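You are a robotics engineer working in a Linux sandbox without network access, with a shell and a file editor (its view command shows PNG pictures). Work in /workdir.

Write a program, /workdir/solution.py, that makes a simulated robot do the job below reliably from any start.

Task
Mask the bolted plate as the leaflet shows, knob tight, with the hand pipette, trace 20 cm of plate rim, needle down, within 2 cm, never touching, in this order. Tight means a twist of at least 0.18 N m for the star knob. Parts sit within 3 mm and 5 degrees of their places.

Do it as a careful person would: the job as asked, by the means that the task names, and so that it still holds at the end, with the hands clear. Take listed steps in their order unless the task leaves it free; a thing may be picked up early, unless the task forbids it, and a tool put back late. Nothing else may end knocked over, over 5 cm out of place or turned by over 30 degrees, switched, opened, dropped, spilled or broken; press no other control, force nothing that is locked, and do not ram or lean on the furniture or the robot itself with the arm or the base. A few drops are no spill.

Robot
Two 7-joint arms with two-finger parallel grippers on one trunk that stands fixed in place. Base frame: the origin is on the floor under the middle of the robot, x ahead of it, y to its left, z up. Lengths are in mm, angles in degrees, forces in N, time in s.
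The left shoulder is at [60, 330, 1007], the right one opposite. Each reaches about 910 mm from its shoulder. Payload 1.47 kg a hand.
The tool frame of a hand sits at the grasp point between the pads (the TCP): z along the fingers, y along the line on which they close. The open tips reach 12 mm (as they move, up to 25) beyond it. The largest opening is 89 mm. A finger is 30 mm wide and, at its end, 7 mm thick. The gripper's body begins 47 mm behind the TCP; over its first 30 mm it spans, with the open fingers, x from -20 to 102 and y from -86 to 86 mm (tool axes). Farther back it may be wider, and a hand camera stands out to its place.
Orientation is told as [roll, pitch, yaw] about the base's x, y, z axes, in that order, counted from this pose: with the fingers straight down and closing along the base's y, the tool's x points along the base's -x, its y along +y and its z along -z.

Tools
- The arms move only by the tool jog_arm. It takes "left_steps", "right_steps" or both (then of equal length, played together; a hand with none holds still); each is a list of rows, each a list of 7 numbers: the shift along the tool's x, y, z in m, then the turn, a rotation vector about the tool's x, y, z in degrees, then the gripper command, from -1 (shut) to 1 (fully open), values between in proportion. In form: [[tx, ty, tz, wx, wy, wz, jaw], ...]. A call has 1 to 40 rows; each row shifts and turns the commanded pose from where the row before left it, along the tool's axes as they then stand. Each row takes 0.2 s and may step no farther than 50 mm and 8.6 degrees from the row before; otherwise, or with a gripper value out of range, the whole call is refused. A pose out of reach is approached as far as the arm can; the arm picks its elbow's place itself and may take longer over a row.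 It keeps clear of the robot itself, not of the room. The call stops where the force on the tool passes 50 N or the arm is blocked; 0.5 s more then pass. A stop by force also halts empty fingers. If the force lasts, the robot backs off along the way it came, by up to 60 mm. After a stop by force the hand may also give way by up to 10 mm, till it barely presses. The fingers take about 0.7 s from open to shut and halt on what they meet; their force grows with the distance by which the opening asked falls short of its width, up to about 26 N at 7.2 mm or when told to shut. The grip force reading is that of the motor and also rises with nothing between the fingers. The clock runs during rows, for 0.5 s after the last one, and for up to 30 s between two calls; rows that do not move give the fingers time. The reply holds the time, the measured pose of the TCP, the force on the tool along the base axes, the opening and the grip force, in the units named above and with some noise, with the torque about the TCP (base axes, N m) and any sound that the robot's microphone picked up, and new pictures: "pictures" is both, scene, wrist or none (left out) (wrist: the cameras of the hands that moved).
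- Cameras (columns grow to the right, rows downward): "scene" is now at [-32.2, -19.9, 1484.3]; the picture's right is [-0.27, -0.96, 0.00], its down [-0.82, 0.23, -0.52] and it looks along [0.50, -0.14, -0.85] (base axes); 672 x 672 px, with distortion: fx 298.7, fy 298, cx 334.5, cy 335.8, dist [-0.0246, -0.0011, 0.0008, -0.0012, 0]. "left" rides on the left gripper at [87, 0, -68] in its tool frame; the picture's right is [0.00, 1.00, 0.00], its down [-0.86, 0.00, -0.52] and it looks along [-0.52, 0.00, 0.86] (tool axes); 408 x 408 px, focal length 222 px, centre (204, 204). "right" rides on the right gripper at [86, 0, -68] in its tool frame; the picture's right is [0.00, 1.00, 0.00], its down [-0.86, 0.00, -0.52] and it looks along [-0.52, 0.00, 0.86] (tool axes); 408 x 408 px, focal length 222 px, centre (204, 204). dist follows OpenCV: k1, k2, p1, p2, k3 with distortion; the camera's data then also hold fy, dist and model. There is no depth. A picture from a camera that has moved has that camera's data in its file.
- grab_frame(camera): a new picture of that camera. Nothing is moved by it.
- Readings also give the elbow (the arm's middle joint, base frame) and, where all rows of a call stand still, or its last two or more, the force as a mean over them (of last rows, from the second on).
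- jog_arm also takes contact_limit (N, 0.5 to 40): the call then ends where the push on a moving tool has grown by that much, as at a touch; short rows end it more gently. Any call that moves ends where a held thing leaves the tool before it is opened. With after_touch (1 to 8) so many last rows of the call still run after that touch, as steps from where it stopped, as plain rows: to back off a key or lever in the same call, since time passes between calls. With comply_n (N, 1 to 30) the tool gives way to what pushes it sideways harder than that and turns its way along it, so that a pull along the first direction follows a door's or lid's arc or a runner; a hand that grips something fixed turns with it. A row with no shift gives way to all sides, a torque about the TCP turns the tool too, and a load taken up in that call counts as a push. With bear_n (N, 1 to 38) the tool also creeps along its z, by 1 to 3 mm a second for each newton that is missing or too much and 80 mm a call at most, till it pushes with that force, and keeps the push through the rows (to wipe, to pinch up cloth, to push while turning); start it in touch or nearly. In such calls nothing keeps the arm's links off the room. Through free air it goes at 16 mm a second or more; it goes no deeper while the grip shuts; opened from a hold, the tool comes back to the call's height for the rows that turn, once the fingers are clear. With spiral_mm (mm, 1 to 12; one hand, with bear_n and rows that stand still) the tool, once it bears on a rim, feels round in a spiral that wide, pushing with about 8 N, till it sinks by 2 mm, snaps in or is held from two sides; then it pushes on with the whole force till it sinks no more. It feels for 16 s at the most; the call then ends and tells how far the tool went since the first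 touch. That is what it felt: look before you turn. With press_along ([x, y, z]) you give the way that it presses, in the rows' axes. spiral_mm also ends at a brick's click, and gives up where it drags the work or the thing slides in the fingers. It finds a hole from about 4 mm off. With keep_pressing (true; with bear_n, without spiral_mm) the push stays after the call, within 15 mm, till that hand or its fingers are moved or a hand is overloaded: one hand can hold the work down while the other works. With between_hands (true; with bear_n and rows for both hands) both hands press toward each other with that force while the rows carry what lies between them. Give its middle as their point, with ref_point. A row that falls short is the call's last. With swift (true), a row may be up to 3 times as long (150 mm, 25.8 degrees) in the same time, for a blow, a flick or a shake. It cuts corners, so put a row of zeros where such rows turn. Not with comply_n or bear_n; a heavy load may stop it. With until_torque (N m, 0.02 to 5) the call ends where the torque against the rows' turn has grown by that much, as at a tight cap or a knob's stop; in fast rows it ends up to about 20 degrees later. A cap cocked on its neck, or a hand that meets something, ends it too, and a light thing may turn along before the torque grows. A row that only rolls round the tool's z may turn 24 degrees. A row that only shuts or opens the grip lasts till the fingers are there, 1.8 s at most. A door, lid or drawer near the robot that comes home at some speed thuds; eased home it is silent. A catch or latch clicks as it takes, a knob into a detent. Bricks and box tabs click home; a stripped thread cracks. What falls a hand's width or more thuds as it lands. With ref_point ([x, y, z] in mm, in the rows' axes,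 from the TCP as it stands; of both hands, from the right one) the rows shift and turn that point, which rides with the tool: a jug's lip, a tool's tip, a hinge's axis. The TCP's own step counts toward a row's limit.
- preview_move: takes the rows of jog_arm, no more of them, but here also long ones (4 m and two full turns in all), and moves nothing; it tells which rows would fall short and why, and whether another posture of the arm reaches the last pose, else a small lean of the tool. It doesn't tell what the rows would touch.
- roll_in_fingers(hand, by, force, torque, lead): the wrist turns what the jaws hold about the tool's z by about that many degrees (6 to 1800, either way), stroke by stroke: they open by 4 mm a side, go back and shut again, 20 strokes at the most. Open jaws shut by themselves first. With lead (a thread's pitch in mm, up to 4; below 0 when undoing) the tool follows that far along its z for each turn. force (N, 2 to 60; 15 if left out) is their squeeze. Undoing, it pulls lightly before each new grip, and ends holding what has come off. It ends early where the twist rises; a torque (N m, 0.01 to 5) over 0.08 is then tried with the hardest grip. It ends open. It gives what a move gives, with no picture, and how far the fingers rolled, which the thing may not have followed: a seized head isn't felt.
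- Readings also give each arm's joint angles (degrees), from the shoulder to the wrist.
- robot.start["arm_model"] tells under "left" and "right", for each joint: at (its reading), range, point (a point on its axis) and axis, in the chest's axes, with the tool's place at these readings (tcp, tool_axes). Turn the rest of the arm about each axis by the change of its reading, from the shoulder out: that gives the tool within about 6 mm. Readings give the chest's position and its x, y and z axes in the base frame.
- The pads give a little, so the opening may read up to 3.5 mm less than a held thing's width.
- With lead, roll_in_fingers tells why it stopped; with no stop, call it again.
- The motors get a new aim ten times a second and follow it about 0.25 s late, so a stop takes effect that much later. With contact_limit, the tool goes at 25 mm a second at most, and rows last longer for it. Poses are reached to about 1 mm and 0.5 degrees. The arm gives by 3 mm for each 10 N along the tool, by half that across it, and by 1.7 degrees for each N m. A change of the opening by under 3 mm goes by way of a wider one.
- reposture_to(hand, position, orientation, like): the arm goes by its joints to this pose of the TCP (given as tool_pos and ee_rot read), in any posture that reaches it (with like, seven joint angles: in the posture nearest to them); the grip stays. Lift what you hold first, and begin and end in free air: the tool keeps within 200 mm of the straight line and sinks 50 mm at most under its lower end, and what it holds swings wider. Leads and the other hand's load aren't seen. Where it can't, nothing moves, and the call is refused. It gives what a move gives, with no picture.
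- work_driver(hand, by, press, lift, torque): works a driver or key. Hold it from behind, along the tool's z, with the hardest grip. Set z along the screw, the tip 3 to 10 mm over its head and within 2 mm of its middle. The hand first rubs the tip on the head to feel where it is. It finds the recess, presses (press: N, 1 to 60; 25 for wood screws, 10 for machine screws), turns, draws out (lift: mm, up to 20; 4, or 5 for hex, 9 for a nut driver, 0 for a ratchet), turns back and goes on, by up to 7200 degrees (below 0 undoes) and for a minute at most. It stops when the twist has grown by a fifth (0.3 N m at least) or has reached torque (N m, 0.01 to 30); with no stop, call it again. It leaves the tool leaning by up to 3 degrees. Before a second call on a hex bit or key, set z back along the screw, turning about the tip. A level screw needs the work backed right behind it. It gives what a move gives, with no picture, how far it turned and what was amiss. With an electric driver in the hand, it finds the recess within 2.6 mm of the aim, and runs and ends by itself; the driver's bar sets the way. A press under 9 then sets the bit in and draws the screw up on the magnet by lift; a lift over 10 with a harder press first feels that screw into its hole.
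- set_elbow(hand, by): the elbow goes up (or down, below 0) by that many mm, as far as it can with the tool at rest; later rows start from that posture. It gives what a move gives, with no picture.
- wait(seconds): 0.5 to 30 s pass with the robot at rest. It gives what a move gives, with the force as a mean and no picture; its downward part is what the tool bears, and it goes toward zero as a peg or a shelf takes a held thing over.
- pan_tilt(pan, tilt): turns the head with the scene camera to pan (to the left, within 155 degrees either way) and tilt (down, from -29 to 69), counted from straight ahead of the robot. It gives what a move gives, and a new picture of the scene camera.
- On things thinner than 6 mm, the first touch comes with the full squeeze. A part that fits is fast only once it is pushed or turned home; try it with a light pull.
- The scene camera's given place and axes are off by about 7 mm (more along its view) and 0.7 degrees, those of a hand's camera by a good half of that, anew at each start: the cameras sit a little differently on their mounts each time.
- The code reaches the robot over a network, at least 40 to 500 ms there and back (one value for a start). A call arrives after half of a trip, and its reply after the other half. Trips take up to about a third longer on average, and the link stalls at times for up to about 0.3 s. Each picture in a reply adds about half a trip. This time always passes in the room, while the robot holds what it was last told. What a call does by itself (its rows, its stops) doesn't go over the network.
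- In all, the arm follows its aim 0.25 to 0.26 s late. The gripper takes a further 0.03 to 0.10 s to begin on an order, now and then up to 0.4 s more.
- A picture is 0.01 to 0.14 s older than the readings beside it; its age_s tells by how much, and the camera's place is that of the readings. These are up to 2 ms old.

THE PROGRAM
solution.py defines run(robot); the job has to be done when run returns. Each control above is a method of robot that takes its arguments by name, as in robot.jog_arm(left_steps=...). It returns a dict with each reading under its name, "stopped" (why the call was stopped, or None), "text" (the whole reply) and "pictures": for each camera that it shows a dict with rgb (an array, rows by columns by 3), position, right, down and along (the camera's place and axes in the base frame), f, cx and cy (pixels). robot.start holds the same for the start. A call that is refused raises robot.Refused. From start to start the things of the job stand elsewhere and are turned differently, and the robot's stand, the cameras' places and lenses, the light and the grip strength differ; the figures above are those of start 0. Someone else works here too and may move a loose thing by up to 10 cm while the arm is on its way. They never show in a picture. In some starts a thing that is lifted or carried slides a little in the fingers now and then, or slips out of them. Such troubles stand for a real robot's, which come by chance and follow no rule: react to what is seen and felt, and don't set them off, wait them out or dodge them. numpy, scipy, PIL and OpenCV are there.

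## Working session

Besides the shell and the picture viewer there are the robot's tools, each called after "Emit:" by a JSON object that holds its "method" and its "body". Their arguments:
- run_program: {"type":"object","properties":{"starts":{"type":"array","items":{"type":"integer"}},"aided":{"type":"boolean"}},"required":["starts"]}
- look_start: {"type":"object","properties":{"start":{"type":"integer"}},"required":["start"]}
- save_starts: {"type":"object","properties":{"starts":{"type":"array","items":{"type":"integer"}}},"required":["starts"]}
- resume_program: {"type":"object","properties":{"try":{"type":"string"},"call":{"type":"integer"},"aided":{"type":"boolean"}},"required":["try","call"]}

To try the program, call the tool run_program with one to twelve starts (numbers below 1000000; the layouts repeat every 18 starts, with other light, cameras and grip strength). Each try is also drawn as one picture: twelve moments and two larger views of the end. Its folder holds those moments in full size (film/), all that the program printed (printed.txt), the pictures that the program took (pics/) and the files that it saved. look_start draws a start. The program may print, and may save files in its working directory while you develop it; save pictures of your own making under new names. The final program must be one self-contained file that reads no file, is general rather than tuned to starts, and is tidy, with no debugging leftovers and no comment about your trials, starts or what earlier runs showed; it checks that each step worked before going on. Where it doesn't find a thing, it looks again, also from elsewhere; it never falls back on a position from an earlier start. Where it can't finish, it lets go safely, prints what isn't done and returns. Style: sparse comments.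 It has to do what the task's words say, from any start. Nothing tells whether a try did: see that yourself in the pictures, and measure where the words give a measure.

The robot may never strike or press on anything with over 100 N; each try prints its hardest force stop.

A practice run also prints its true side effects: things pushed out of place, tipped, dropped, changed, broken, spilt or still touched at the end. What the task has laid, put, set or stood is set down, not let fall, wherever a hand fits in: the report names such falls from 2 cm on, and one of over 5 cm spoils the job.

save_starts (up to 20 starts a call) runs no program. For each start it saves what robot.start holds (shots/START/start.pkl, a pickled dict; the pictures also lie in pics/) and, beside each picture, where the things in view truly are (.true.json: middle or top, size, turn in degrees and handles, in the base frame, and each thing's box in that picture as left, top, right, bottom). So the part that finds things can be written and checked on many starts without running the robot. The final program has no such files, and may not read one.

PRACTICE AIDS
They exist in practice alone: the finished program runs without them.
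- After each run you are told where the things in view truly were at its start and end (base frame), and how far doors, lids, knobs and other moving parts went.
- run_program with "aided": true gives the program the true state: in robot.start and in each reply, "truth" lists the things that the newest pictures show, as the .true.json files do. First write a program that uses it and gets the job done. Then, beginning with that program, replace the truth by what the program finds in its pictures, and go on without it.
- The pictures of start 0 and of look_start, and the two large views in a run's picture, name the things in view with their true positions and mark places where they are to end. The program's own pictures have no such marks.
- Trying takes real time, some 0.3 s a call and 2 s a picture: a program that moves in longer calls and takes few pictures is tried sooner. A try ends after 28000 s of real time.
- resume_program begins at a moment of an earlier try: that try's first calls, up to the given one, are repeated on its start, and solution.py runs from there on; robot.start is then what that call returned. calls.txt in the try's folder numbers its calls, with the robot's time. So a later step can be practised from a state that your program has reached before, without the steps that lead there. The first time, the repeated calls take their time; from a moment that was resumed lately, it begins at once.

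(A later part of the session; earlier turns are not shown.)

```bash
cd /workdir && sed -n 1060,1523p solution.py
```

```text
            self.rig.call("pan_tilt", pan=pan, tilt=tilt)
            raise Trouble("the plate was not found")
        rough = self.bench.plate
        for arm in self.arms:
            self.calibrate(arm)
        if not self.ready:
            raise Trouble("the plate could not be measured")
        mount = inv(view.pose) @ self.bench.plate @ inv(rough) @ view.pose
        self.head_mount = mount @ fit_outline([View(view.picture, mount)], PLATE, self.bench.plate,
                                              (0,) * 6, (8, 8, 15, 0.7, 0.7, 0.7), (3, 2)).mount
        view = View(view.picture, self.head_mount)
        self.bench.find_furniture(view)
        seen = self.bench.notice(view, self.bench.top)
        self.bench.rack = [carry(pose, RACK_PATCH) for pose in seen[RED] + seen[GREEN]]

    def inspect(self, point, away, twists=(0,)):
        """Pictures of a point from the nearer hand."""
        for arm in sorted(self.ready, key=lambda arm: norm(point - arm.shoulder)
                          - 200 * (arm is self.active)):
            views = self.tour(arm, point, away, [[twist] for twist in twists])
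            if views:
                return views
        return []

    def spots(self, *near):
        """Places round the plate, the nearest to any of some points first."""
        spots = carry(self.bench.plate, polar(360, np.array([75, 112, -112, -75, 45, -45]), 0))
        return sorted(spots, key=lambda spot: norm(spot - near, axis=1).min())

    def locate(self, part):
        """Finds a resting part with a hand's camera, looking ever wider for it."""
        def leads():
            yield from [pose[:3, 3] for pose in self.bench.loose[part]]
            self.bench.notice(self.overlook(), self.bench.top)
            yield from [pose[:3, 3] for pose in self.bench.loose[part]]
            yield from self.spots(*(arm.shoulder for arm in self.arms))  # these hide the most

        for point in leads():
            for view in self.inspect(point, 170):
                if self.bench.notice(view, around(point, 220))[part]:
                    return
        raise Astray(part, self.bench.plate[:3, 3], "was not found")

    def locate_fallen(self, part):
        """Finds the pose of a part that may lie anyhow, looking ever wider for it."""
        near = self.strays[part]

        def leads():
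            yield np.r_[near[:2], self.bench.floor(near)]
            pose = self.bench.spot_fallen([self.overlook()], part, self.bench.top)
            yield from [] if pose is None else [pose[:3, 3]]
            yield carry(self.bench.plate, [30, 0, 30])
            yield from self.spots(near)

        def find(point, away, radius):
            views = self.inspect(point, away, (-100, 0, 100))
            return self.bench.spot_fallen(views, part, around(point, radius)) if views else None

        self.bench.forget(part, near)
        for point in leads():
            pose = find(point, 160, 200)
            if pose is not None:
                pose = find(pose[:3, 3], 70 if part.handle else 130, 30)
            if pose is not None:
                return pose
        del self.strays[part]
        raise Trouble(f"the {part.name} was not found again")

    # Handling

    def plan_seat(self, arm, part, seat, grip):
        """The best way to turn a part for its seat."""
        obstacles = self.bench.obstacles()
        plans = []
        for spin, lean in itertools.product(part.spins, part.leans):
            pose = seat @ turn(z=spin) @ turn(x=lean)
            cost = effort(arm, pose @ inv(grip), part.width + 10, obstacles) + (lean / 8) ** 2
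            plans.append(Plan(cost, arm, pose))
        return cheapest(plans)

    def plan_home(self, arm, part, grip):
        """The best way to set a part down where it was; the knob may also go where the disc was."""
        return cheapest(self.plan_seat(arm, part, pose, grip) for kind, pose in self.origins.items()
                        if kind is part or (kind, part) == (DISC, KNOB))

    def plan_aside(self, arm):
        """The best way to lay the load, as it lay before, where the disc or the knob was."""
        obstacles = self.bench.obstacles()
        lowest = carry(arm.source, arm.load.cloud)[:, 2].min()
        lying = shift(*-arm.source[:2, 3], -lowest) @ arm.source
        poses = [shift(*origin[:3, 3]) @ turn(z=yaw) @ lying for yaw in range(0, 360, 45)
                 for kind, origin in self.origins.items() if kind in (DISC, KNOB)]
        return cheapest(Plan(effort(arm, arm.bringing(pose), arm.gap + 10, obstacles), arm, pose)
                        for pose in poses)

    def plan_grasp(self, part, pose, hold, errands, spins=None):
        obstacles = self.bench.obstacles(but=pose)
        plans = []
        for spin, lean in itertools.product(spins or part.spins, part.leans):
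            grasp = pose @ turn(z=spin) @ turn(x=lean) @ inv(hold.grip)
            tilt = np.degrees(np.arccos(np.clip(-grasp[2, 2], -1, 1)))
            lowest = min(carry(grasp, hand_clouds(round(gap))[0])[:, 2].min()
                         for gap in (hold.width, hold.opening))
            raised = max(self.bench.height + 4 - lowest, 0)
            if tilt > 60 or (raised > 2.5 and not upright(hold.grip)):
                continue
            grasp = grasp @ shift(z=-raised)
            plans += [Plan(effort(arm, grasp, hold.opening, obstacles) + errand + (lean / 8) ** 2
                           + (tilt / 15) ** 2 + 3 * (arm is not self.active), arm, grasp)
                      for arm, errand in errands.items() if errand < np.inf]
        return cheapest(plans)

    def errands(self, part, hold, place):
        """What it costs each hand to get a part from this hold to its place on the plate."""
        def cost(arm):
            if passable(hold.grip):
                return self.plan_home(self.other(arm), part, part.hold.grip).cost
            if not upright(hold.grip):
                return DETOUR
            if place is None:
                return 0.0
            return self.plan_seat(arm, part, arm.plate @ place, hold.grip).cost

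        return {arm: cost(arm) for arm in self.ready}

    def fetch(self, part, place=None):
        """Gets a part into a hand that can take it to its place on the plate."""
        for _ in range(3):
            arm = next((arm for arm in self.arms if arm.load is part), None)
            arm = arm or (self.retrieve if part in self.strays else self.pick)(part, place)
            if upright(arm.grip):
                return arm
            self.put_back(self.hand_over(arm) if passable(arm.grip) else arm)
        raise Trouble(f"the {part.name} could not be set upright")

    def pick(self, part, place):
        """Picks up a part that rests as it should."""
        sure = part.colour != "black"
        for _ in range(5):
            if not (sure and self.bench.loose[part]):
                self.locate(part)
            plans = []
            for hold in part.holds:
                if all(plan.cost > DETOUR for plan, _, _ in plans):
                    errands = self.errands(part, hold, place)
                    plans += [(self.plan_grasp(part, pose, hold, errands), pose, hold)
                              for pose in self.bench.loose[part]]
            (cost, arm, grasp), pose, hold = min(plans, key=lambda entry: entry[0].cost)
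            sure = cost < np.inf
            if not sure:
                continue
            arm.opening = part.opening
            self.travel(arm, grasp @ shift(z=-HOVER))
            seen = self.bench.notice(arm.look(), around(pose[:3, 3], 150))[part]
            sure = bool(seen)
            seen = [other for other in seen if distance(other, pose) < 12]
            if not seen:
                continue
            pose = seen[0]
            planned = heading((inv(pose) @ grasp)[:, 0])
            spin = min(part.spins, key=lambda spin: abs(wrap(spin - planned)))
            cost, _, grasp = self.plan_grasp(part, pose, hold, {arm: 0}, [spin])
            if cost < np.inf and self.grasp(arm, part, pose, grasp, hold):
                self.origins[part] = pose
                self.lift(arm)
                return arm
        raise Astray(part, pose[:3, 3], "could not be picked up")

    def retrieve(self, part, place):
        """Picks up a part that has gone astray, by whichever hold its pose allows."""
        pose = self.locate_fallen(part)
        plans = [(self.plan_grasp(part, pose, hold, self.errands(part, hold, place)), hold)
                 for hold in part.holds + part.makeshifts]
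        (cost, arm, grasp), hold = min(plans, key=lambda entry: entry[0].cost)
        if cost < np.inf:
            arm.opening = hold.opening
            self.travel(arm, grasp @ shift(z=-HOVER))
            if self.grasp(arm, part, pose, grasp, hold):
                del self.strays[part]
                self.origins.setdefault(part, arm.source)
                self.lift(arm)
                return arm
        raise Astray(part, pose[:3, 3], "could not be picked up again")

    def grasp(self, arm, part, pose, grasp, hold):
        """Goes down on a part and grips it, unless it has been moved meanwhile."""
        arm.move(grasp @ shift(z=-HOVER + 10), stride=10)
        if arm.close_in(grasp):
            freedom = (6, 6, 0) if pose[2, 2] > 0.95 else (0.3, 0.3, 0.3)
            fit = refine(arm.look(), part, pose, freedom)
            miss = (inv(arm.pose) @ fit.pose)[:3, 3] - hold.grip[:3, 3]
            hold = hold._replace(grip=shift(miss[0], 0, miss[2]) @ hold.grip)
            if fit.borne > 0.4 and norm(miss[:2]) < 4 and arm.clutch(part, hold):
                arm.source = arm.pose @ arm.grip
                self.bench.forget(part, pose[:3, 3])
                return True
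        arm.back_off()
        return False

    def hand_over(self, giver):
        """Passes a part in a makeshift hold to the other hand, and returns the hand that has it."""
        part, taker = giver.load, self.other(giver)
        hold = part.hold._replace(grip=shift(z=5) @ part.hold.grip)
        plans = []
        for ahead, lean, twist in itertools.product((420, 480), (35, 50, 70, 90),
                                                    range(-120, 121, 30)):
            offer = shift(ahead, 0, ALOFT - 80) @ turn(x=-giver.sign * lean) @ turn(z=twist) @ HELD
            hand = cKDTree(giver.cloud(offer, loaded=False))
            for spin in part.spins:
                grasp = offer @ giver.grip @ turn(z=spin) @ inv(hold.grip)
                slant = 2 * (1 + offer[2, 2]) ** 2 + 2 * (1 + grasp[2, 2]) ** 2
                cost = giver.strain(offer) + effort(taker, grasp, hold.opening, hand) + slant
                plans.append(Plan(cost, taker, (offer, spin)))
        cost, _, (offer, spin) = cheapest(plans)
        if cost == np.inf:
            return giver
        self.travel(giver, offer, 25)
        self.gauge(giver)
        grasp = giver.pose @ giver.grip @ turn(z=spin) @ inv(hold.grip)
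        taker.opening = hold.opening
        self.fly(taker, grasp @ shift(z=-2 * HOVER))
        taker.move(grasp @ shift(z=-25), stride=15)
        met = taker.close_in(grasp)
        if met and taker.clutch(part, hold):
            taker.source = np.eye(4)
            giver.release()
        for arm in (taker, giver):
            arm.back_off(80)
        if giver.load:
            raise Trouble(f"the other hand missed the {part.name}")
        return taker

    def lift(self, arm):
        """Raises the load, going away from the plate if the rim is in the way."""
        obstacles = self.bench.obstacles()
        first = arm.pose @ shift(z=-14)
        outward = heading(first[:3, 3] - self.bench.plate[:3, 3])

        def path(away):
            aside = shift(*polar(away, outward, 0)) @ first
            return [first] + [shift(z=z) @ aside for z in range(0, 91, 10)]

        away = max((0, 15, 30, 45), key=lambda away: min(
            clearance(obstacles, arm.cloud(pose), 12) for pose in path(away)[1:]))
        arm.move(*path(away)[:6], stride=12)

    def gauge(self, arm):
        """Measures where the load sits between the fingers, in case it has slid."""
        fit = fit_held(arm.look(), arm.load, arm.pose @ arm.grip)
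        change = difference(arm.pose @ arm.grip, fit.pose)
        if fit.borne > 0.4 and (norm(change[:3]) > 2 or norm(change[3:]) > 2.5):
            arm.grip = inv(arm.pose) @ fit.pose

    def present(self, arm, place, stand_off):
        """Brings the load to just over its seat, and returns the seat as the load is turned."""
        cost, _, seat = self.plan_seat(arm, arm.load, arm.plate @ place, arm.grip)
        if cost == np.inf:
            raise Trouble(f"there is no room to put the {arm.load.name} in")
        self.travel(arm, arm.bringing(seat @ shift(z=stand_off + 35)))
        self.gauge(arm)
        for _ in range(3):
            for height in stand_off + np.array([8, 3, 0]):
                arm.move(arm.bringing(seat @ shift(z=height)), stride=4, contact_limit=10)
            miss = (inv(seat) @ arm.pose @ arm.grip)[:2, 3]
            if norm(miss) < 0.8:
                break
        return seat

    def press(self, arm, seat, depth, force):
        """Goes in to a height over the seat or to a touch, and returns the height reached."""
        arm.follow([arm.bringing(seat @ shift(z=depth))], 1.5, contact_limit=force)
        return arm.height_over(seat)

    def feel_in(self, arm, seat, force, width):
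        inward = -(inv(arm.pose) @ seat)[:3, 2]
        arm.jog(np.zeros((3, 6)), bear_n=force, spiral_mm=width, press_along=inward.tolist())
        return arm.height_over(seat)

    def leave(self, arm, part, seat):
        """Lets go, backs off, and makes sure that the part sits in its place."""
        def seated(view):
            fit = refine(view, part, seat, (0.3, 0.3, 5))
            return fit.borne > 0.5 and distance(fit.pose, seat) < 3.5

        def views():
            yield arm.look()
            yield from self.inspect(seat[:3, 3], 110, (-70, 0, 70))

        arm.release()
        arm.back_off()
        if self.rig.popped or not any(map(seated, views())):
            raise Astray(part, seat[:3, 3], "does not sit in its place")
        self.bench.fitted.append((part, seat))

    def put_back(self, arm):
        """Sets the load down, in its own place if it can."""
        part = arm.load
        plan = self.plan_home(arm, part, arm.grip)
        proper = plan.cost < np.inf and upright(arm.grip)
        cost, _, home = plan if proper else self.plan_aside(arm)
        if cost == np.inf:
            raise Trouble(f"there is no room to set the {part.name} down")
        self.travel(arm, arm.bringing(shift(z=HOVER) @ home), 25)
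        self.gauge(arm)
        for height in (25, 18):
            arm.move(arm.bringing(shift(z=height) @ home), stride=8)
        arm.follow([arm.bringing(shift(z=-8) @ home)], 1.5, contact_limit=5)
        if proper:
            self.bench.loose[part].append(home)
        else:
            self.strays[part] = home[:3, 3]
        arm.release()
        arm.back_off()

    # The steps

    def fit_disc(self):
        place = STUD @ shift(z=DISC_SEAT)
        arm = self.fetch(DISC, place)
        seat = self.present(arm, place, STUD_TOP - DISC_SEAT + 4)
        height = self.press(arm, seat, -8, 5)
        if height > 12:
            self.feel_in(arm, seat, 8, 5)
            height = self.press(arm, seat, -8, 5)
        if height > 12:
            arm.give_up("the disc did not go down the stud")
        self.leave(arm, DISC, seat)

    def fit_knob(self):
        place = STUD @ shift(z=KNOB_SEAT)
        arm = self.fetch(KNOB, place)
        seat = self.present(arm, place, STUD_TOP - KNOB_SEAT + 4)
        start = THREAD_START - KNOB_SEAT
        height = self.press(arm, seat, start - 6, 8)
        if height > start + 2.5:
            height = self.feel_in(arm, seat, 8, 4)
        if height > start + 5.5:
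            arm.give_up("the knob did not find the thread")
        square = seat @ shift(z=start) @ inv(KNOB.hold.grip)
        if norm(difference(arm.pose, square)) > 3.5:
            arm.release()
            arm.move(square, stride=4)
        arm.load, arm.grip = None, KNOB.hold.grip
        rolled, stopped = arm.roll(1200, lead=THREAD_PITCH, torque=KNOB_TWIST)
        if arm.gap < KNOB.width / 2:
            arm.back_off()
            raise Astray(KNOB, seat[:3, 3], "fell off the stud")
        if "torque" not in stopped or rolled * THREAD_PITCH / 360 < start - 3:
            arm.roll(-1200, lead=-THREAD_PITCH)
            if arm.gap < KNOB.width + 3:
                arm.clutch(KNOB, KNOB.hold)
            arm.give_up("the knob did not run home")
        self.leave(arm, KNOB, seat)

    def fit_bung(self, part, ring):
        arm = self.fetch(part, ring)
        seat = self.present(arm, ring, 14)
        self.rig.sounds.clear()
        height = self.press(arm, seat, -3, 9)
        if not self.rig.clicked and height > 2:
            self.feel_in(arm, seat, 10, 4)
        if not self.rig.clicked:
            self.press(arm, seat, -8, 16)
        if not self.rig.clicked:
            arm.give_up("a bung did not click")
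        self.leave(arm, part, seat)

    def plan_trace(self, arm):
        """Poses of the pipette that lead its needle along a stretch of the rim.

        The hand points along the rim as well as it can: a pipette that tips between the fingers
        then swings its needle along the rim, and not into it.
        """
        obstacles = self.bench.obstacles()
        tips = carry(arm.plate, rim(np.arange(-125, 126, 2.5), NEEDLE_OUT, NEEDLE_UP))
        tangents = heading(-arm.sign * gaussian_filter1d(tips.T, 4, order=1, mode="nearest"))
        lengths = np.r_[0, np.cumsum(norm(np.diff(tips, axis=0), axis=1))]
        hand = carry(inv(arm.grip), hand_clouds(round(arm.gap))[1][::3])
        bulk = np.vstack([hand, PIPETTE.cloud[PIPETTE.cloud[:, 0] > -100][::5]])
        plans = []
        for slant in range(-60, 61, 15):
            poses = [shift(*tip) @ turn(z=tangent + slant) @ turn(y=-90) @ shift(*-NEEDLE_TIP)
                     for tip, tangent in zip(tips, tangents)]
            costs = np.repeat([arm.strain(arm.bringing(pose))
                               + (40 - clearance(obstacles, carry(pose, bulk), 40)) ** 2 / 40
                               for pose in poses[::2]], 2)
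            for first, last in enumerate(np.searchsorted(lengths, lengths + TRACE_LENGTH)):
                if last < len(poses):
                    cost = costs[first:last + 1].max() + (slant / 20) ** 2
                    plans.append(Plan(cost, arm, poses[first:last + 1]))
        cost, _, poses = cheapest(plans)
        if cost == np.inf:
            self.put_back(arm)
            raise Trouble("the rim is out of reach")
        return poses

    def trace(self):
        arm = self.fetch(PIPETTE)
        self.gauge(arm)
        poses = self.plan_trace(arm)
        edge = carry(arm.plate, rim(np.arange(0, 360, 0.5)))
        self.travel(arm, arm.bringing(shift(z=40) @ poses[0]), 25)
        self.gauge(arm)
        farthest = 0.0
        for first in range(0, len(poses), 5):
            arm.move(*map(arm.bringing, poses[first:first + 5]), stride=10)
            self.gauge(arm)
            tip = carry(arm.pose @ arm.grip, NEEDLE_TIP)
            farthest = max(farthest, norm(edge - tip, axis=1).min())
        arm.move(shift(z=45) @ arm.pose, stride=15)
        if farthest > 17:
            raise Trouble("the needle strayed from the rim")

    def return_pipette(self):
        arm = self.fetch(PIPETTE)
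        self.put_back(arm)
        fit = refine(arm.look(), PIPETTE, self.origins[PIPETTE])
        if fit.borne < 0.4:
            self.locate(PIPETTE)
            if distance(self.bench.loose[PIPETTE][0], self.origins[PIPETTE]) > 25:
                raise Trouble("the pipette is not back in its place")

    def empty_hands(self):
        for arm in self.arms:
            if arm.load:
                self.put_back(arm)

    def persevere(self, action, tries=6):
        for tried in range(1, tries + 1):
            try:
                if tried == 4:
                    self.empty_hands()
                return action()
            except Trouble as trouble:
                if isinstance(trouble, Astray):
                    self.strays[trouble.part] = trouble.point
                if tried == tries:
                    raise
                print(f"Trying again: {trouble}.")

    def finish(self):
        with suppress(Trouble):
            self.empty_hands()
        for arm in self.arms:
            with suppress(Trouble):
                self.park(arm)


def run(robot):
    job = Job(robot)
    steps = [("find the plate", job.survey), ("put the disc on", job.fit_disc),
             ("tighten the knob", job.fit_knob)]
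    for number, ring in enumerate(RINGS):
        part = RED if number < COUNTS[RED] else GREEN
        steps.append((f"click a {part.name} into ring {number + 1}",
                      partial(job.fit_bung, part, ring)))
    steps += [("trace the rim", job.trace), ("put the pipette back", job.return_pipette)]
    try:
        while steps:
            job.persevere(steps[0][1])
            del steps[0]
    except Exception as error:
        print(f"Stopped: {error}. Not done: {', '.join(name for name, _ in steps)}.")
    job.finish()
```

Emit:
{"method": "run_program", "body": {"starts": [504,505,506,507,508,509,510,511,512,513,514,515]}}

```text
start 504: the program ran to its end; ended at 860 s after 295 calls; force stops 0; side effects: none; picture: runs/030_start504/film.png
truly, at the start (base frame, mm): masking disc middle [495.0, 219.0, 751.0], turned -85.0 degrees; star knob middle [416.0, -610.0, 752.0], turned -111.0 degrees; masking bung middle [270.0, 282.0, 762.0], turned -89.0 degrees; masking bung middle [271.0, 234.0, 762.0], turned -89.0 degrees; masking bung middle [272.0, 186.0, 762.0], turned -89.0 degrees; masking bung middle [318.0, 283.0, 762.0], turned -89.0 degrees; masking bung middle [319.0, 235.0, 762.0], turned -89.0 degrees; masking bung middle [320.0, 187.0, 762.0], turned -89.0 degrees; masking bung middle [366.0, 285.0, 762.0], turned -89.0 degrees; masking bung middle [367.0, 237.0, 762.0], turned -89.0 degrees; masking bung middle [368.0, 189.0, 762.0], turned -89.0 degrees; hand pipette middle [343.0, -444.0, 757.0], turned -90.0 degrees; bolted seat plate middle [413.0, -150.0, 791.0], turned -90.0 degrees; leaflet middle [732.0, 76.0, 873.0], turned -102.0 degrees; plug rack middle [319.0, 235.0, 748.0], turned -89.0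 degrees
truly, at the end (base frame, mm): masking disc middle [416.0, -150.0, 784.0], turned -101.0 degrees; star knob middle [415.0, -150.0, 807.0], turned -117.0 degrees; masking bung middle [490.0, -54.0, 790.0], turned -117.0 degrees; masking bung middle [524.0, -150.0, 790.0], turned -179.0 degrees; masking bung middle [515.0, -98.0, 790.0], turned 165.0 degrees; masking bung middle [490.0, -246.0, 790.0], turned -120.0 degrees; masking bung middle [515.0, -202.0, 790.0], turned 168.0 degrees; masking bung middle [541.0, -53.0, 810.0], turned -37.0 degrees; masking bung middle [427.0, -331.0, 812.0], turned -135.0 degrees; masking bung middle [427.0, 31.0, 812.0], turned -88.0 degrees; masking bung middle [541.0, -247.0, 810.0], turned -69.0 degrees; hand pipette middle [343.0, -441.0, 757.0], turned -90.0 degrees; bolted seat plate middle [413.0, -150.0, 791.0], turned -90.0 degrees

start 505: the program ran to its end; ended at 926 s after 299 calls; force stops 0; side effects: none; picture: runs/030_start505/film.png
truly, at the start (base frame, mm): masking disc middle [553.0, 181.0, 751.0], turned -95.0 degrees; star knob middle [315.0, -593.0, 752.0], turned -88.0 degrees; masking bung middle [274.0, 226.0, 762.0], turned -87.0 degrees; masking bung middle [276.0, 178.0, 762.0], turned -87.0 degrees; masking bung middle [279.0, 131.0, 762.0], turned -87.0 degrees; masking bung middle [322.0, 229.0, 762.0], turned -87.0 degrees; masking bung middle [324.0, 181.0, 762.0], turned -87.0 degrees; masking bung middle [327.0, 133.0, 762.0], turned -87.0 degrees; masking bung middle [370.0, 231.0, 762.0], turned -87.0 degrees; masking bung middle [372.0, 183.0, 762.0], turned -87.0 degrees; masking bung middle [375.0, 135.0, 762.0], turned -87.0 degrees; hand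 pipette middle [478.0, -518.0, 757.0], turned -127.0 degrees; bolted seat plate middle [413.0, -150.0, 791.0], turned -90.0 degrees; plug rack middle [324.0, 181.0, 748.0], turned -87.0 degrees; leaflet middle [749.0, -123.0, 873.0], turned -90.0 degrees
truly, at the end (base frame, mm): masking disc middle [416.0, -150.0, 784.0], turned -110.0 degrees; star knob middle [415.0, -150.0, 807.0], turned -58.0 degrees; masking bung middle [524.0, -150.0, 790.0], turned -176.0 degrees; masking bung middle [515.0, -98.0, 790.0], turned -179.0 degrees; masking bung middle [490.0, -54.0, 790.0], turned -130.0 degrees; masking bung middle [490.0, -246.0, 790.0], turned -176.0 degrees; masking bung middle [515.0, -202.0, 790.0], turned -118.0 degrees; masking bung middle [541.0, -247.0, 810.0], turned 131.0 degrees; masking bung middle [427.0, -331.0, 812.0], turned -135.0 degrees; masking bung middle [541.0, -53.0, 810.0], turned -107.0 degrees; masking bung middle [427.0, 31.0, 812.0], turned -149.0 degrees; hand pipette middle [478.0, -518.0, 757.0], turned -127.0 degrees; bolted seat plate middle [413.0, -150.0, 791.0], turned -90.0 degrees

start 506: the program ran to its end; ended at 877 s after 294 calls; force stops 0; side effects: none; picture: runs/030_start506/film.png
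truly, at the start (base frame, mm): masking disc middle [482.0, 218.0, 751.0], turned -90.0 degrees; star knob middle [396.0, -565.0, 752.0], turned -96.0 degrees; masking bung middle [266.0, 233.0, 762.0], turned -91.0 degrees; masking bung middle [265.0, 185.0, 762.0], turned -91.0 degrees; masking bung middle [264.0, 137.0, 762.0], turned -91.0 degrees; masking bung middle [314.0, 233.0, 762.0], turned -91.0 degrees; masking bung middle [313.0, 185.0, 762.0], turned -91.0 degrees; masking bung middle [312.0, 137.0, 762.0], turned -91.0 degrees; masking bung middle [362.0, 232.0, 762.0], turned -91.0 degrees; masking bung middle [361.0, 184.0, 762.0], turned -91.0 degrees; masking bung middle [360.0, 136.0, 762.0], turned -91.0 degrees; hand pipette middle [479.0, -445.0, 757.0], turned -67.0 degrees; bolted seat plate middle [413.0, -150.0, 791.0], turned -90.0 degrees; plug rack middle [313.0, 185.0, 748.0], turned -91.0 degrees; leaflet middle [716.0, -26.0, 873.0], turned -98.0 degrees
truly, at the end (base frame, mm): masking disc middle [415.0, -150.0, 784.0], turned -105.0 degrees; star knob middle [415.0, -150.0, 807.0], turned -117.0 degrees; masking bung middle [524.0, -150.0, 790.0], turned -163.0 degrees; masking bung middle [515.0, -98.0, 790.0], turned 179.0 degrees; masking bung middle [515.0, -202.0, 790.0], turned -178.0 degrees; masking bung middle [490.0, -246.0, 790.0], turned -179.0 degrees; masking bung middle [490.0, -54.0, 790.0], turned -135.0 degrees; masking bung middle [541.0, -247.0, 810.0], turned 148.0 degrees; masking bung middle [427.0, -331.0, 812.0], turned -151.0 degrees; masking bung middle [541.0, -53.0, 810.0], turned -111.0 degrees; masking bung middle [427.0, 31.0, 812.0], turned -167.0 degrees; hand pipette middle [479.0, -445.0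, 757.0], turned -66.0 degrees; bolted seat plate middle [413.0, -150.0, 791.0], turned -90.0 degrees

start 507: the program ran to its end; ended at 934 s after 297 calls; force stops 0; side effects: none; picture: runs/030_start507/film.png
truly, at the start (base frame, mm): masking disc middle [702.0, 202.0, 751.0], turned -93.0 degrees; star knob middle [471.0, -553.0, 752.0], turned -120.0 degrees; masking bung middle [423.0, 269.0, 762.0], turned -98.0 degrees; masking bung middle [416.0, 222.0, 762.0], turned -98.0 degrees; masking bung middle [409.0, 174.0, 762.0], turned -98.0 degrees; masking bung middle [470.0, 262.0, 762.0], turned -98.0 degrees; masking bung middle [463.0, 215.0, 762.0], turned -98.0 degrees; masking bung middle [457.0, 167.0, 762.0], turned -98.0 degrees; masking bung middle [518.0, 256.0, 762.0], turned -98.0 degrees; masking bung middle [511.0, 208.0, 762.0], turned -98.0 degrees; masking bung middle [504.0, 161.0, 762.0], turned -98.0 degrees; hand pipette middle [658.0, -402.0, 757.0], turned -78.0 degrees; bolted seat plate middle [563.0, -100.0, 791.0], turned -90.0 degrees; plug rack middle [463.0, 215.0, 748.0], turned -98.0 degrees
truly, at the end (base frame, mm): masking disc middle [565.0, -100.0, 784.0], turned -92.0 degrees; star knob middle [565.0, -100.0, 807.0], turned -117.0 degrees; masking bung middle [665.0, -48.0, 790.0], turned -96.0 degrees; masking bung middle [674.0, -100.0, 790.0], turned -83.0 degrees; masking bung middle [640.0, -196.0, 790.0], turned 79.0 degrees; masking bung middle [665.0, -152.0, 790.0], turned -143.0 degrees; masking bung middle [640.0, -4.0, 790.0], turned -39.0 degrees; masking bung middle [691.0, -3.0, 810.0], turned 148.0 degrees; masking bung middle [577.0, 81.0, 812.0], turned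 -130.0 degrees; masking bung middle [691.0, -197.0, 810.0], turned -64.0 degrees; masking bung middle [577.0, -281.0, 812.0], turned 159.0 degrees; hand pipette middle [658.0, -402.0, 757.0], turned -79.0 degrees; bolted seat plate middle [563.0, -100.0, 791.0], turned -90.0 degrees

start 508: the program ran to its end; ended at 889 s after 288 calls; force stops 0; side effects: none; picture: runs/030_start508/film.png
truly, at the start (base frame, mm): masking disc middle [615.0, 48.0, 751.0], turned -74.0 degrees; star knob middle [330.0, -646.0, 752.0], turned -99.0 degrees; masking bung middle [329.0, 76.0, 762.0], turned -102.0 degrees; masking bung middle [319.0, 29.0, 762.0], turned -102.0 degrees; masking bung middle [309.0, -18.0, 762.0], turned -102.0 degrees; masking bung middle [376.0, 66.0, 762.0], turned -102.0 degrees; masking bung middle [366.0, 19.0, 762.0], turned -102.0 degrees; masking bung middle [356.0, -28.0, 762.0], turned -102.0 degrees; masking bung middle [423.0, 55.0, 762.0], turned -102.0 degrees; masking bung middle [413.0, 9.0, 762.0], turned -102.0 degrees; masking bung middle [402.0, -38.0, 762.0], turned -102.0 degrees; hand pipette middle [555.0, -652.0, 757.0], turned -72.0 degrees; bolted seat plate middle [462.0, -300.0, 791.0], turned -90.0 degrees; plug rack middle [366.0, 19.0, 748.0], turned -102.0 degrees; leaflet middle [738.0, -329.0, 873.0], turned -110.0 degrees
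truly, at the end (base frame, mm): masking disc middle [465.0, -301.0, 784.0], turned -106.0 degrees; star knob middle [465.0, -300.0, 807.0], turned -55.0 degrees; masking bung middle [574.0, -300.0, 790.0], turned -160.0 degrees; masking bung middle [565.0, -248.0, 790.0], turned 180.0 degrees; masking bung middle [540.0, -396.0, 790.0], turned -163.0 degrees; masking bung middle [565.0, -352.0, 790.0], turned -145.0 degrees; masking bung middle [540.0, -204.0, 790.0], turned -132.0 degrees; masking bung middle [477.0, -119.0, 812.0], turned 153.0 degrees; masking bung middle [591.0, -203.0, 810.0], turned -106.0 degrees; masking bung middle [591.0, -397.0, 810.0], turned 153.0 degrees; masking bung middle [477.0, -481.0, 812.0], turned 141.0 degrees; hand pipette middle [555.0, -652.0, 757.0], turned -72.0 degrees; bolted seat plate middle [462.0, -300.0, 791.0], turned -90.0 degrees

start 509: the program ran to its end; ended at 973 s after 320 calls; force stops 0; side effects: none; picture: runs/030_start509/film.png
truly, at the start (base frame, mm): masking disc middle [571.0, 217.0, 751.0], turned -57.0 degrees; star knob middle [350.0, -603.0, 752.0], turned -98.0 degrees; masking bung middle [245.0, 201.0, 762.0], turned -88.0 degrees; masking bung middle [247.0, 153.0, 762.0], turned -88.0 degrees; masking bung middle [249.0, 105.0, 762.0], turned -88.0 degrees; masking bung middle [293.0, 203.0, 762.0], turned -88.0 degrees; masking bung middle [295.0, 155.0, 762.0], turned -88.0 degrees; masking bung middle [297.0, 107.0, 762.0], turned -88.0 degrees; masking bung middle [341.0, 205.0, 762.0], turned -88.0 degrees; masking bung middle [343.0, 157.0, 762.0], turned -88.0 degrees; masking bung middle [345.0, 109.0, 762.0], turned -88.0 degrees; hand pipette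 middle [348.0, -462.0, 757.0], turned -73.0 degrees; bolted seat plate middle [413.0, -150.0, 791.0], turned -90.0 degrees; plug rack middle [295.0, 155.0, 748.0], turned -88.0 degrees; leaflet middle [746.0, -168.0, 873.0], turned -93.0 degrees
truly, at the end (base frame, mm): masking disc middle [414.0, -150.0, 784.0], turned -69.0 degrees; star knob middle [415.0, -150.0, 807.0], turned -57.0 degrees; masking bung middle [515.0, -98.0, 790.0], turned -179.0 degrees; masking bung middle [524.0, -150.0, 790.0], turned -161.0 degrees; masking bung middle [490.0, -246.0, 790.0], turned -133.0 degrees; masking bung middle [490.0, -54.0, 790.0], turned -132.0 degrees; masking bung middle [515.0, -202.0, 790.0], turned -118.0 degrees; masking bung middle [427.0, 31.0, 812.0], turned -178.0 degrees; masking bung middle [541.0, -53.0, 810.0], turned -108.0 degrees; masking bung middle [541.0, -247.0, 810.0], turned 172.0 degrees; masking bung middle [427.0, -331.0, 812.0], turned 139.0 degrees; hand pipette middle [347.0, -459.0, 757.0], turned -73.0 degrees; bolted seat plate middle [413.0, -150.0, 791.0], turned -90.0 degrees
Trying again: a bung did not click.

start 510: the program ran to its end; ended at 2020 s after 374 calls; force stops 0; side effects: none; picture: runs/030_start510/film.png
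truly, at the start (base frame, mm): masking disc middle [489.0, 162.0, 751.0], turned -102.0 degrees; star knob middle [245.0, -436.0, 752.0], turned -70.0 degrees; masking bung middle [251.0, 233.0, 762.0], turned -88.0 degrees; masking bung middle [253.0, 185.0, 762.0], turned -88.0 degrees; masking bung middle [254.0, 137.0, 762.0], turned -88.0 degrees; masking bung middle [299.0, 235.0, 762.0], turned -88.0 degrees; masking bung middle [300.0, 187.0, 762.0], turned -88.0 degrees; masking bung middle [302.0, 139.0, 762.0], turned -88.0 degrees; masking bung middle [347.0, 237.0, 762.0], turned -88.0 degrees; masking bung middle [348.0, 189.0, 762.0], turned -88.0 degrees; masking bung middle [350.0, 141.0, 762.0], turned -88.0 degrees; hand pipette middle [469.0, -443.0, 757.0], turned -114.0 degrees; bolted seat plate middle [413.0, -150.0, 791.0], turned -90.0 degrees; leaflet middle [725.0, -33.0, 873.0], turned -100.0 degrees; plug rack middle [300.0, 187.0, 748.0], turned -88.0 degrees
truly, at the end (base frame, mm): masking disc middle [415.0, -151.0, 784.0], turned -144.0 degrees; star knob middle [251.0, -347.0, 752.0], turned -72.0 degrees; masking bung middle [251.0, 233.0, 762.0], turned -88.0 degrees; masking bung middle [253.0, 185.0, 762.0], turned -88.0 degrees; masking bung middle [254.0, 137.0, 762.0], turned -88.0 degrees; masking bung middle [299.0, 235.0, 762.0], turned -88.0 degrees; masking bung middle [300.0, 187.0, 762.0], turned -88.0 degrees; masking bung middle [302.0, 139.0, 762.0], turned -88.0 degrees; masking bung middle [347.0, 237.0, 762.0], turned -88.0 degrees; masking bung middle [348.0, 189.0, 762.0], turned -88.0 degrees; masking bung middle [350.0, 141.0, 762.0], turned -88.0 degrees; hand pipette middle [469.0, -443.0, 757.0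], turned -114.0 degrees; bolted seat plate middle [413.0, -150.0, 791.0], turned -90.0 degrees
Trying again: the disc slipped out of the fingers.
Trying again: the knob was not found.
Trying again: the right hand fell short: out of reach.
Trying again: the right hand fell short: out of reach.
Trying again: the right hand fell short: out of reach.
Trying again: the right hand fell short: out of reach.
Stopped: the right hand fell short: out of reach. Not done: tighten the knob, click a red bung into ring 1, click a red bung into ring 2, click a red bung into ring 3, click a red bung into ring 4, click a red bung into ring 5, click a green bung into ring 6, click a green bung into ring 7, click a green bung into ring 8, click a green bung into ring 9, trace the rim, put the pipette back.

start 511: the program ran to its end; ended at 822 s after 283 calls; force stops 0; side effects: none; picture: runs/030_start511/film.png
truly, at the start (base frame, mm): masking disc middle [493.0, 226.0, 751.0], turned -77.0 degrees; star knob middle [416.0, -575.0, 752.0], turned -106.0 degrees; masking bung middle [251.0, 247.0, 762.0], turned -84.0 degrees; masking bung middle [256.0, 199.0, 762.0], turned -84.0 degrees; masking bung middle [261.0, 152.0, 762.0], turned -84.0 degrees; masking bung middle [299.0, 252.0, 762.0], turned -84.0 degrees; masking bung middle [304.0, 204.0, 762.0], turned -84.0 degrees; masking bung middle [308.0, 156.0, 762.0], turned -84.0 degrees; masking bung middle [347.0, 257.0, 762.0], turned -84.0 degrees; masking bung middle [351.0, 209.0, 762.0], turned -84.0 degrees; masking bung middle [356.0, 161.0, 762.0], turned -84.0 degrees; hand pipette middle [459.0, -509.0, 757.0], turned -85.0 degrees; bolted seat plate middle [413.0, -150.0, 791.0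], turned -90.0 degrees; plug rack middle [304.0, 204.0, 748.0], turned -84.0 degrees; leaflet middle [735.0, 4.0, 873.0], turned -84.0 degrees
truly, at the end (base frame, mm): masking disc middle [415.0, -150.0, 784.0], turned -92.0 degrees; star knob middle [415.0, -150.0, 807.0], turned -117.0 degrees; masking bung middle [524.0, -150.0, 790.0], turned -174.0 degrees; masking bung middle [515.0, -98.0, 790.0], turned -144.0 degrees; masking bung middle [515.0, -202.0, 790.0], turned -120.0 degrees; masking bung middle [490.0, -246.0, 790.0], turned -131.0 degrees; masking bung middle [490.0, -54.0, 790.0], turned -127.0 degrees; masking bung middle [541.0, -247.0, 810.0], turned -154.0 degrees; masking bung middle [427.0, -331.0, 812.0], turned -146.0 degrees; masking bung middle [541.0, -53.0, 810.0], turned -93.0 degrees; masking bung middle [427.0, 31.0, 812.0], turned -82.0 degrees; hand pipette middle [460.0, -510.0, 757.0], turned -85.0 degrees; bolted seat plate middle [413.0, -150.0, 791.0], turned -90.0 degrees

start 512: the program ran to its end; ended at 949 s after 294 calls; force stops 0; side effects: none; picture: runs/030_start512/film.png
truly, at the start (base frame, mm): masking disc middle [538.0, 194.0, 751.0], turned -92.0 degrees; star knob middle [278.0, -440.0, 752.0], turned -89.0 degrees; masking bung middle [257.0, 253.0, 762.0], turned -96.0 degrees; masking bung middle [253.0, 206.0, 762.0], turned -96.0 degrees; masking bung middle [248.0, 158.0, 762.0], turned -96.0 degrees; masking bung middle [305.0, 249.0, 762.0], turned -96.0 degrees; masking bung middle [300.0, 201.0, 762.0], turned -96.0 degrees; masking bung middle [296.0, 153.0, 762.0], turned -96.0 degrees; masking bung middle [353.0, 244.0, 762.0], turned -96.0 degrees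; masking bung middle [348.0, 196.0, 762.0], turned -96.0 degrees; masking bung middle [343.0, 148.0, 762.0], turned -96.0 degrees; hand pipette middle [473.0, -489.0, 757.0], turned -91.0 degrees; bolted seat plate middle [413.0, -150.0, 791.0], turned -90.0 degrees; plug rack middle [300.0, 201.0, 748.0], turned -96.0 degrees
truly, at the end (base frame, mm): masking disc middle [415.0, -150.0, 784.0], turned -103.0 degrees; star knob middle [415.0, -150.0, 807.0], turned -176.0 degrees; masking bung middle [490.0, -54.0, 790.0], turned -122.0 degrees; masking bung middle [524.0, -150.0, 790.0], turned -169.0 degrees; masking bung middle [515.0, -202.0, 790.0], turned 158.0 degrees; masking bung middle [490.0, -246.0, 790.0], turned -133.0 degrees; masking bung middle [515.0, -98.0, 790.0], turned 174.0 degrees; masking bung middle [541.0, -247.0, 810.0], turned -147.0 degrees; masking bung middle [427.0, -331.0, 812.0], turned -171.0 degrees; masking bung middle [541.0, -53.0, 810.0], turned -117.0 degrees; masking bung middle [427.0, 31.0, 812.0], turned -128.0 degrees; hand pipette middle [472.0, -489.0, 757.0], turned -90.0 degrees; bolted seat plate middle [413.0, -150.0, 791.0], turned -90.0 degrees

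start 513: the program ran to its end; ended at 824 s after 283 calls; force stops 0; side effects: none; picture: runs/030_start513/film.png
truly, at the start (base frame, mm): masking disc middle [525.0, 232.0, 751.0], turned -61.0 degrees; star knob middle [331.0, -487.0, 752.0], turned -68.0 degrees; masking bung middle [271.0, 289.0, 762.0], turned -84.0 degrees; masking bung middle [276.0, 241.0, 762.0], turned -84.0 degrees; masking bung middle [281.0, 194.0, 762.0], turned -84.0 degrees; masking bung middle [319.0, 294.0, 762.0], turned -84.0 degrees; masking bung middle [324.0, 247.0, 762.0], turned -84.0 degrees; masking bung middle [329.0, 199.0, 762.0], turned -84.0 degrees; masking bung middle [366.0, 300.0, 762.0], turned -84.0 degrees; masking bung middle [372.0, 252.0, 762.0], turned -84.0 degrees; masking bung middle [377.0, 204.0, 762.0], turned -84.0 degrees; hand pipette middle [487.0, -480.0, 757.0], turned -114.0 degrees; bolted seat plate middle [413.0, -150.0, 791.0], turned -90.0 degrees; leaflet middle [664.0, -111.0, 873.0], turned -102.0 degrees; plug rack middle [324.0, 247.0, 748.0], turned -84.0 degrees
truly, at the end (base frame, mm): masking disc middle [415.0, -151.0, 784.0], turned -76.0 degrees; star knob middle [415.0, -150.0, 807.0], turned -58.0 degrees; masking bung middle [490.0, -54.0, 790.0], turned -172.0 degrees; masking bung middle [524.0, -150.0, 790.0], turned -173.0 degrees; masking bung middle [515.0, -98.0, 790.0], turned -176.0 degrees; masking bung middle [490.0, -246.0, 790.0], turned -116.0 degrees; masking bung middle [515.0, -202.0, 790.0], turned -157.0 degrees; masking bung middle [541.0, -53.0, 810.0], turned -31.0 degrees; masking bung middle [427.0, -331.0, 812.0], turned -115.0 degrees; masking bung middle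 [427.0, 31.0, 812.0], turned -82.0 degrees; masking bung middle [541.0, -247.0, 810.0], turned -79.0 degrees; hand pipette middle [488.0, -481.0, 757.0], turned -115.0 degrees; bolted seat plate middle [413.0, -150.0, 791.0], turned -90.0 degrees

start 514: the program ran to its end; ended at 1790 s after 285 calls; force stops 0; side effects: none; picture: runs/030_start514/film.png
truly, at the start (base frame, mm): masking disc middle [516.0, 213.0, 751.0], turned -100.0 degrees; star knob middle [383.0, -547.0, 752.0], turned -103.0 degrees; masking bung middle [283.0, 300.0, 762.0], turned -101.0 degrees; masking bung middle [274.0, 252.0, 762.0], turned -101.0 degrees; masking bung middle [266.0, 205.0, 762.0], turned -101.0 degrees; masking bung middle [330.0, 291.0, 762.0], turned -101.0 degrees; masking bung middle [322.0, 244.0, 762.0], turned -101.0 degrees; masking bung middle [313.0, 197.0, 762.0], turned -101.0 degrees; masking bung middle [378.0, 282.0, 762.0], turned -101.0 degrees; masking bung middle [369.0, 235.0, 762.0], turned -101.0 degrees; masking bung middle [360.0, 188.0, 762.0], turned -101.0 degrees; hand pipette middle [340.0, -478.0, 757.0], turned -97.0 degrees; bolted seat plate middle [413.0, -150.0, 791.0], turned -90.0 degrees; plug rack middle [322.0, 244.0, 748.0], turned -101.0 degrees; leaflet middle [746.0, -127.0, 873.0], turned -94.0 degrees
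truly, at the end (base frame, mm): masking disc middle [415.0, -149.0, 784.0], turned -115.0 degrees; star knob middle [383.0, -547.0, 752.0], turned -103.0 degrees; masking bung middle [283.0, 300.0, 762.0], turned -101.0 degrees; masking bung middle [274.0, 252.0, 762.0], turned -101.0 degrees; masking bung middle [266.0, 205.0, 762.0], turned -101.0 degrees; masking bung middle [330.0, 291.0, 762.0], turned -101.0 degrees; masking bung middle [322.0, 244.0, 762.0], turned -101.0 degrees; masking bung middle [313.0, 197.0, 762.0], turned -101.0 degrees; masking bung middle [378.0, 282.0, 762.0], turned -101.0 degrees; masking bung middle [369.0, 235.0, 762.0], turned -101.0 degrees; masking bung middle [360.0, 188.0, 762.0], turned -101.0 degrees; hand pipette middle [340.0, -478.0, 757.0], turned -97.0 degrees; bolted seat plate middle [413.0, -150.0, 791.0], turned -90.0 degrees
Trying again: the knob could not be picked up.
Trying again: the knob was not found again.
Trying again: the knob could not be picked up.
Trying again: the knob was not found again.
Trying again: the knob could not be picked up.
Stopped: the knob was not found again. Not done: tighten the knob, click a red bung into ring 1, click a red bung into ring 2, click a red bung into ring 3, click a red bung into ring 4, click a red bung into ring 5, click a green bung into ring 6, click a green bung into ring 7, click a green bung into ring 8, click a green bung into ring 9, trace the rim, put the pipette back.

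start 515: the program ran to its end; ended at 875 s after 294 calls; force stops 0; side effects: none; picture: runs/030_start515/film.png
truly, at the start (base frame, mm): masking disc middle [617.0, 208.0, 751.0], turned -90.0 degrees; star knob middle [420.0, -554.0, 752.0], turned -65.0 degrees; masking bung middle [281.0, 272.0, 762.0], turned -109.0 degrees; masking bung middle [265.0, 226.0, 762.0], turned -109.0 degrees; masking bung middle [250.0, 181.0, 762.0], turned -109.0 degrees; masking bung middle [326.0, 256.0, 762.0], turned -109.0 degrees; masking bung middle [311.0, 211.0, 762.0], turned -109.0 degrees; masking bung middle [295.0, 165.0, 762.0], turned -109.0 degrees; masking bung middle [372.0, 241.0, 762.0], turned -109.0 degrees; masking bung middle [356.0, 196.0, 762.0], turned -109.0 degrees; masking bung middle [341.0, 150.0, 762.0], turned -109.0 degrees; hand pipette middle [461.0, -434.0, 757.0], turned -57.0 degrees; bolted seat plate middle [413.0, -150.0, 791.0], turned -90.0 degrees; plug rack middle [311.0, 211.0, 748.0], turned -109.0 degrees
truly, at the end (base frame, mm): masking disc middle [415.0, -149.0, 784.0], turned -88.0 degrees; star knob middle [415.0, -150.0, 807.0], turned -56.0 degrees; masking bung middle [490.0, -54.0, 790.0], turned -138.0 degrees; masking bung middle [524.0, -150.0, 790.0], turned 175.0 degrees; masking bung middle [515.0, -98.0, 790.0], turned -170.0 degrees; masking bung middle [490.0, -246.0, 790.0], turned 166.0 degrees; masking bung middle [515.0, -202.0, 790.0], turned -166.0 degrees; masking bung middle [541.0, -247.0, 810.0], turned -146.0 degrees; masking bung middle [427.0, -331.0, 812.0], turned -140.0 degrees; masking bung middle [541.0, -53.0, 810.0], turned -129.0 degrees; masking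 bung middle [427.0, 31.0, 812.0], turned -138.0 degrees; hand pipette middle [459.0, -429.0, 757.0], turned -57.0 degrees; bolted seat plate middle [413.0, -150.0, 791.0], turned -90.0 degrees
```

```bash
cd /workdir && ls runs/030_start514 runs/030_start514/pics | head -80; sed -n 1,110p runs/030_start514/calls.txt | cut -c1-170; cat dev/mont.py
```

```text
runs/030_start514:
calls.txt
film
film.png
pics
printed.txt
solution.py

runs/030_start514/pics:
000_left.json
000_left.png
000_right.json
000_right.png
000_scene.json
000_scene.png
006_scene.json
006_scene.png
011_left.json
011_left.png
015_left.json
015_left.png
017_left.json
017_left.png
020_left.json
020_left.png
022_left.json
022_left.png
030_right.json
030_right.png
034_right.json
034_right.png
036_right.json
036_right.png
041_right.json
041_right.png
044_right.json
044_right.png
050_left.json
050_left.png
054_left.json
054_left.png
061_left.json
061_left.png
072_left.json
072_left.png
076_scene.json
076_scene.png
081_left.json
081_left.png
085_left.json
085_left.png
089_scene.json
089_scene.png
092_left.json
092_left.png
095_left.json
095_left.png
100_scene.json
100_scene.png
103_left.json
103_left.png
106_left.json
106_left.png
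111_scene.json
111_scene.png
114_left.json
114_left.png
116_left.json
116_left.png
121_scene.json
121_scene.png
123_left.json
123_left.png
126_left.json
126_left.png
129_scene.json
129_scene.png
132_left.json
132_left.png
135_left.json
1 3.4 s reposture_to
2 7.0 s jog_arm
3 14.8 s jog_arm
4 15.0 s grab_frame
5 19.1 s reposture_to
6 27.3 s jog_arm
7 28.1 s jog_arm
8 28.3 s grab_frame
9 29.6 s set_elbow
10 32.8 s jog_arm
11 33.0 s grab_frame
12 36.2 s jog_arm
13 36.4 s grab_frame
14 39.6 s jog_arm
15 39.8 s grab_frame
16 43.0 s jog_arm
17 43.1 s grab_frame
18 52.8 s jog_arm
19 53.7 s jog_arm
20 55.4 s reposture_to
21 60.4 s jog_arm
22 61.3 s jog_arm
23 61.4 s grab_frame
24 62.5 s set_elbow
25 65.7 s jog_arm
26 65.8 s grab_frame
27 69.0 s jog_arm
28 69.2 s grab_frame
29 71.0 s jog_arm
30 73.2 s reposture_to
31 75.8 s jog_arm
32 76.0 s grab_frame
33 79.2 s jog_arm
34 79.4 s grab_frame
35 108.5 s jog_arm
36 110.5 s reposture_to
37 115.8 s jog_arm
38 116.0 s grab_frame
39 132.1 s jog_arm
40 134.8 s jog_arm
41 135.0 s grab_frame
42 137.0 s jog_arm
43 138.1 s jog_arm
44 140.3 s jog_arm
45 142.4 s set_elbow
46 146.5 s jog_arm
47 146.6 s grab_frame
48 149.2 s jog_arm
49 150.1 s jog_arm
50 151.0 s jog_arm
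51 155.7 s jog_arm
52 162.9 s jog_arm
53 164.5 s jog_arm
54 165.6 s jog_arm
55 167.4 s jog_arm
56 167.6 s grab_frame
57 169.1 s set_elbow
58 177.0 s jog_arm
59 177.2 s grab_frame
60 195.1 s reposture_to
61 199.8 s jog_arm
62 201.1 s jog_arm
63 201.3 s grab_frame
64 218.1 s set_elbow
65 223.5 s jog_arm
66 223.6 s grab_frame
67 237.8 s jog_arm
68 240.2 s jog_arm
69 240.4 s grab_frame
70 260.7 s jog_arm
71 260.9 s grab_frame
72 280.7 s jog_arm
73 280.9 s grab_frame
74 287.0 s set_elbow
75 295.9 s jog_arm
76 298.4 s jog_arm
77 298.5 s grab_frame
78 320.9 s jog_arm
79 321.1 s grab_frame
80 338.3 s jog_arm
81 338.4 s grab_frame
82 353.3 s jog_arm
83 355.8 s jog_arm
84 356.7 s jog_arm
85 356.8 s grab_frame
86 378.9 s jog_arm
87 379.0 s grab_frame
88 396.6 s jog_arm
89 396.8 s grab_frame
90 402.9 s set_elbow
91 412.1 s jog_arm
92 414.6 s jog_arm
93 414.7 s grab_frame
94 435.3 s jog_arm
95 435.5 s grab_frame
96 453.6 s jog_arm
97 453.7 s grab_frame
98 468.1 s jog_arm
99 470.6 s jog_arm
100 470.7 s grab_frame
101 508.6 s jog_arm
102 508.8 s grab_frame
103 510.2 s set_elbow
104 514.6 s jog_arm
105 514.8 s grab_frame
106 519.2 s jog_arm
107 519.3 s grab_frame
108 556.5 s jog_arm
109 556.7 s grab_frame
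110 560.7 s jog_arm
import sys, pickle, glob, numpy as np, cv2
from PIL import Image
def load(f):
    if f.endswith('.pkl'): return pickle.load(open(f,'rb'))['pic']['rgb']
    return np.array(Image.open(f).convert('RGB'))
def mont(ims, cols, scale=1, out='dev/o.png', labels=None):
    ims=[cv2.resize(np.ascontiguousarray(i),None,fx=scale,fy=scale,interpolation=cv2.INTER_CUBIC if scale>1 else cv2.INTER_AREA) for i in ims]
    h=max(i.shape[0] for i in ims); w=max(i.shape[1] for i in ims)
    W=np.zeros((h*((len(ims)+cols-1)//cols),w*cols,3),np.uint8)
    for k,i in enumerate(ims):
        if labels: cv2.putText(i,str(labels[k]),(3,14),0,0.5,(255,255,0),1)
        W[k//cols*h:k//cols*h+i.shape[0],k%cols*w:k%cols*w+i.shape[1]]=i
    Image.fromarray(W).save(out)
if __name__=='__main__':
    cols=int(sys.argv[1]); sc=float(sys.argv[2]); r=sys.argv[3]=='r'
    fs=sys.argv[4:]
    mont([load(f)[::-1,::-1] if r else load(f) for f in fs],cols,sc,labels=[f.split('/')[-1][:-4] for f in fs])
```

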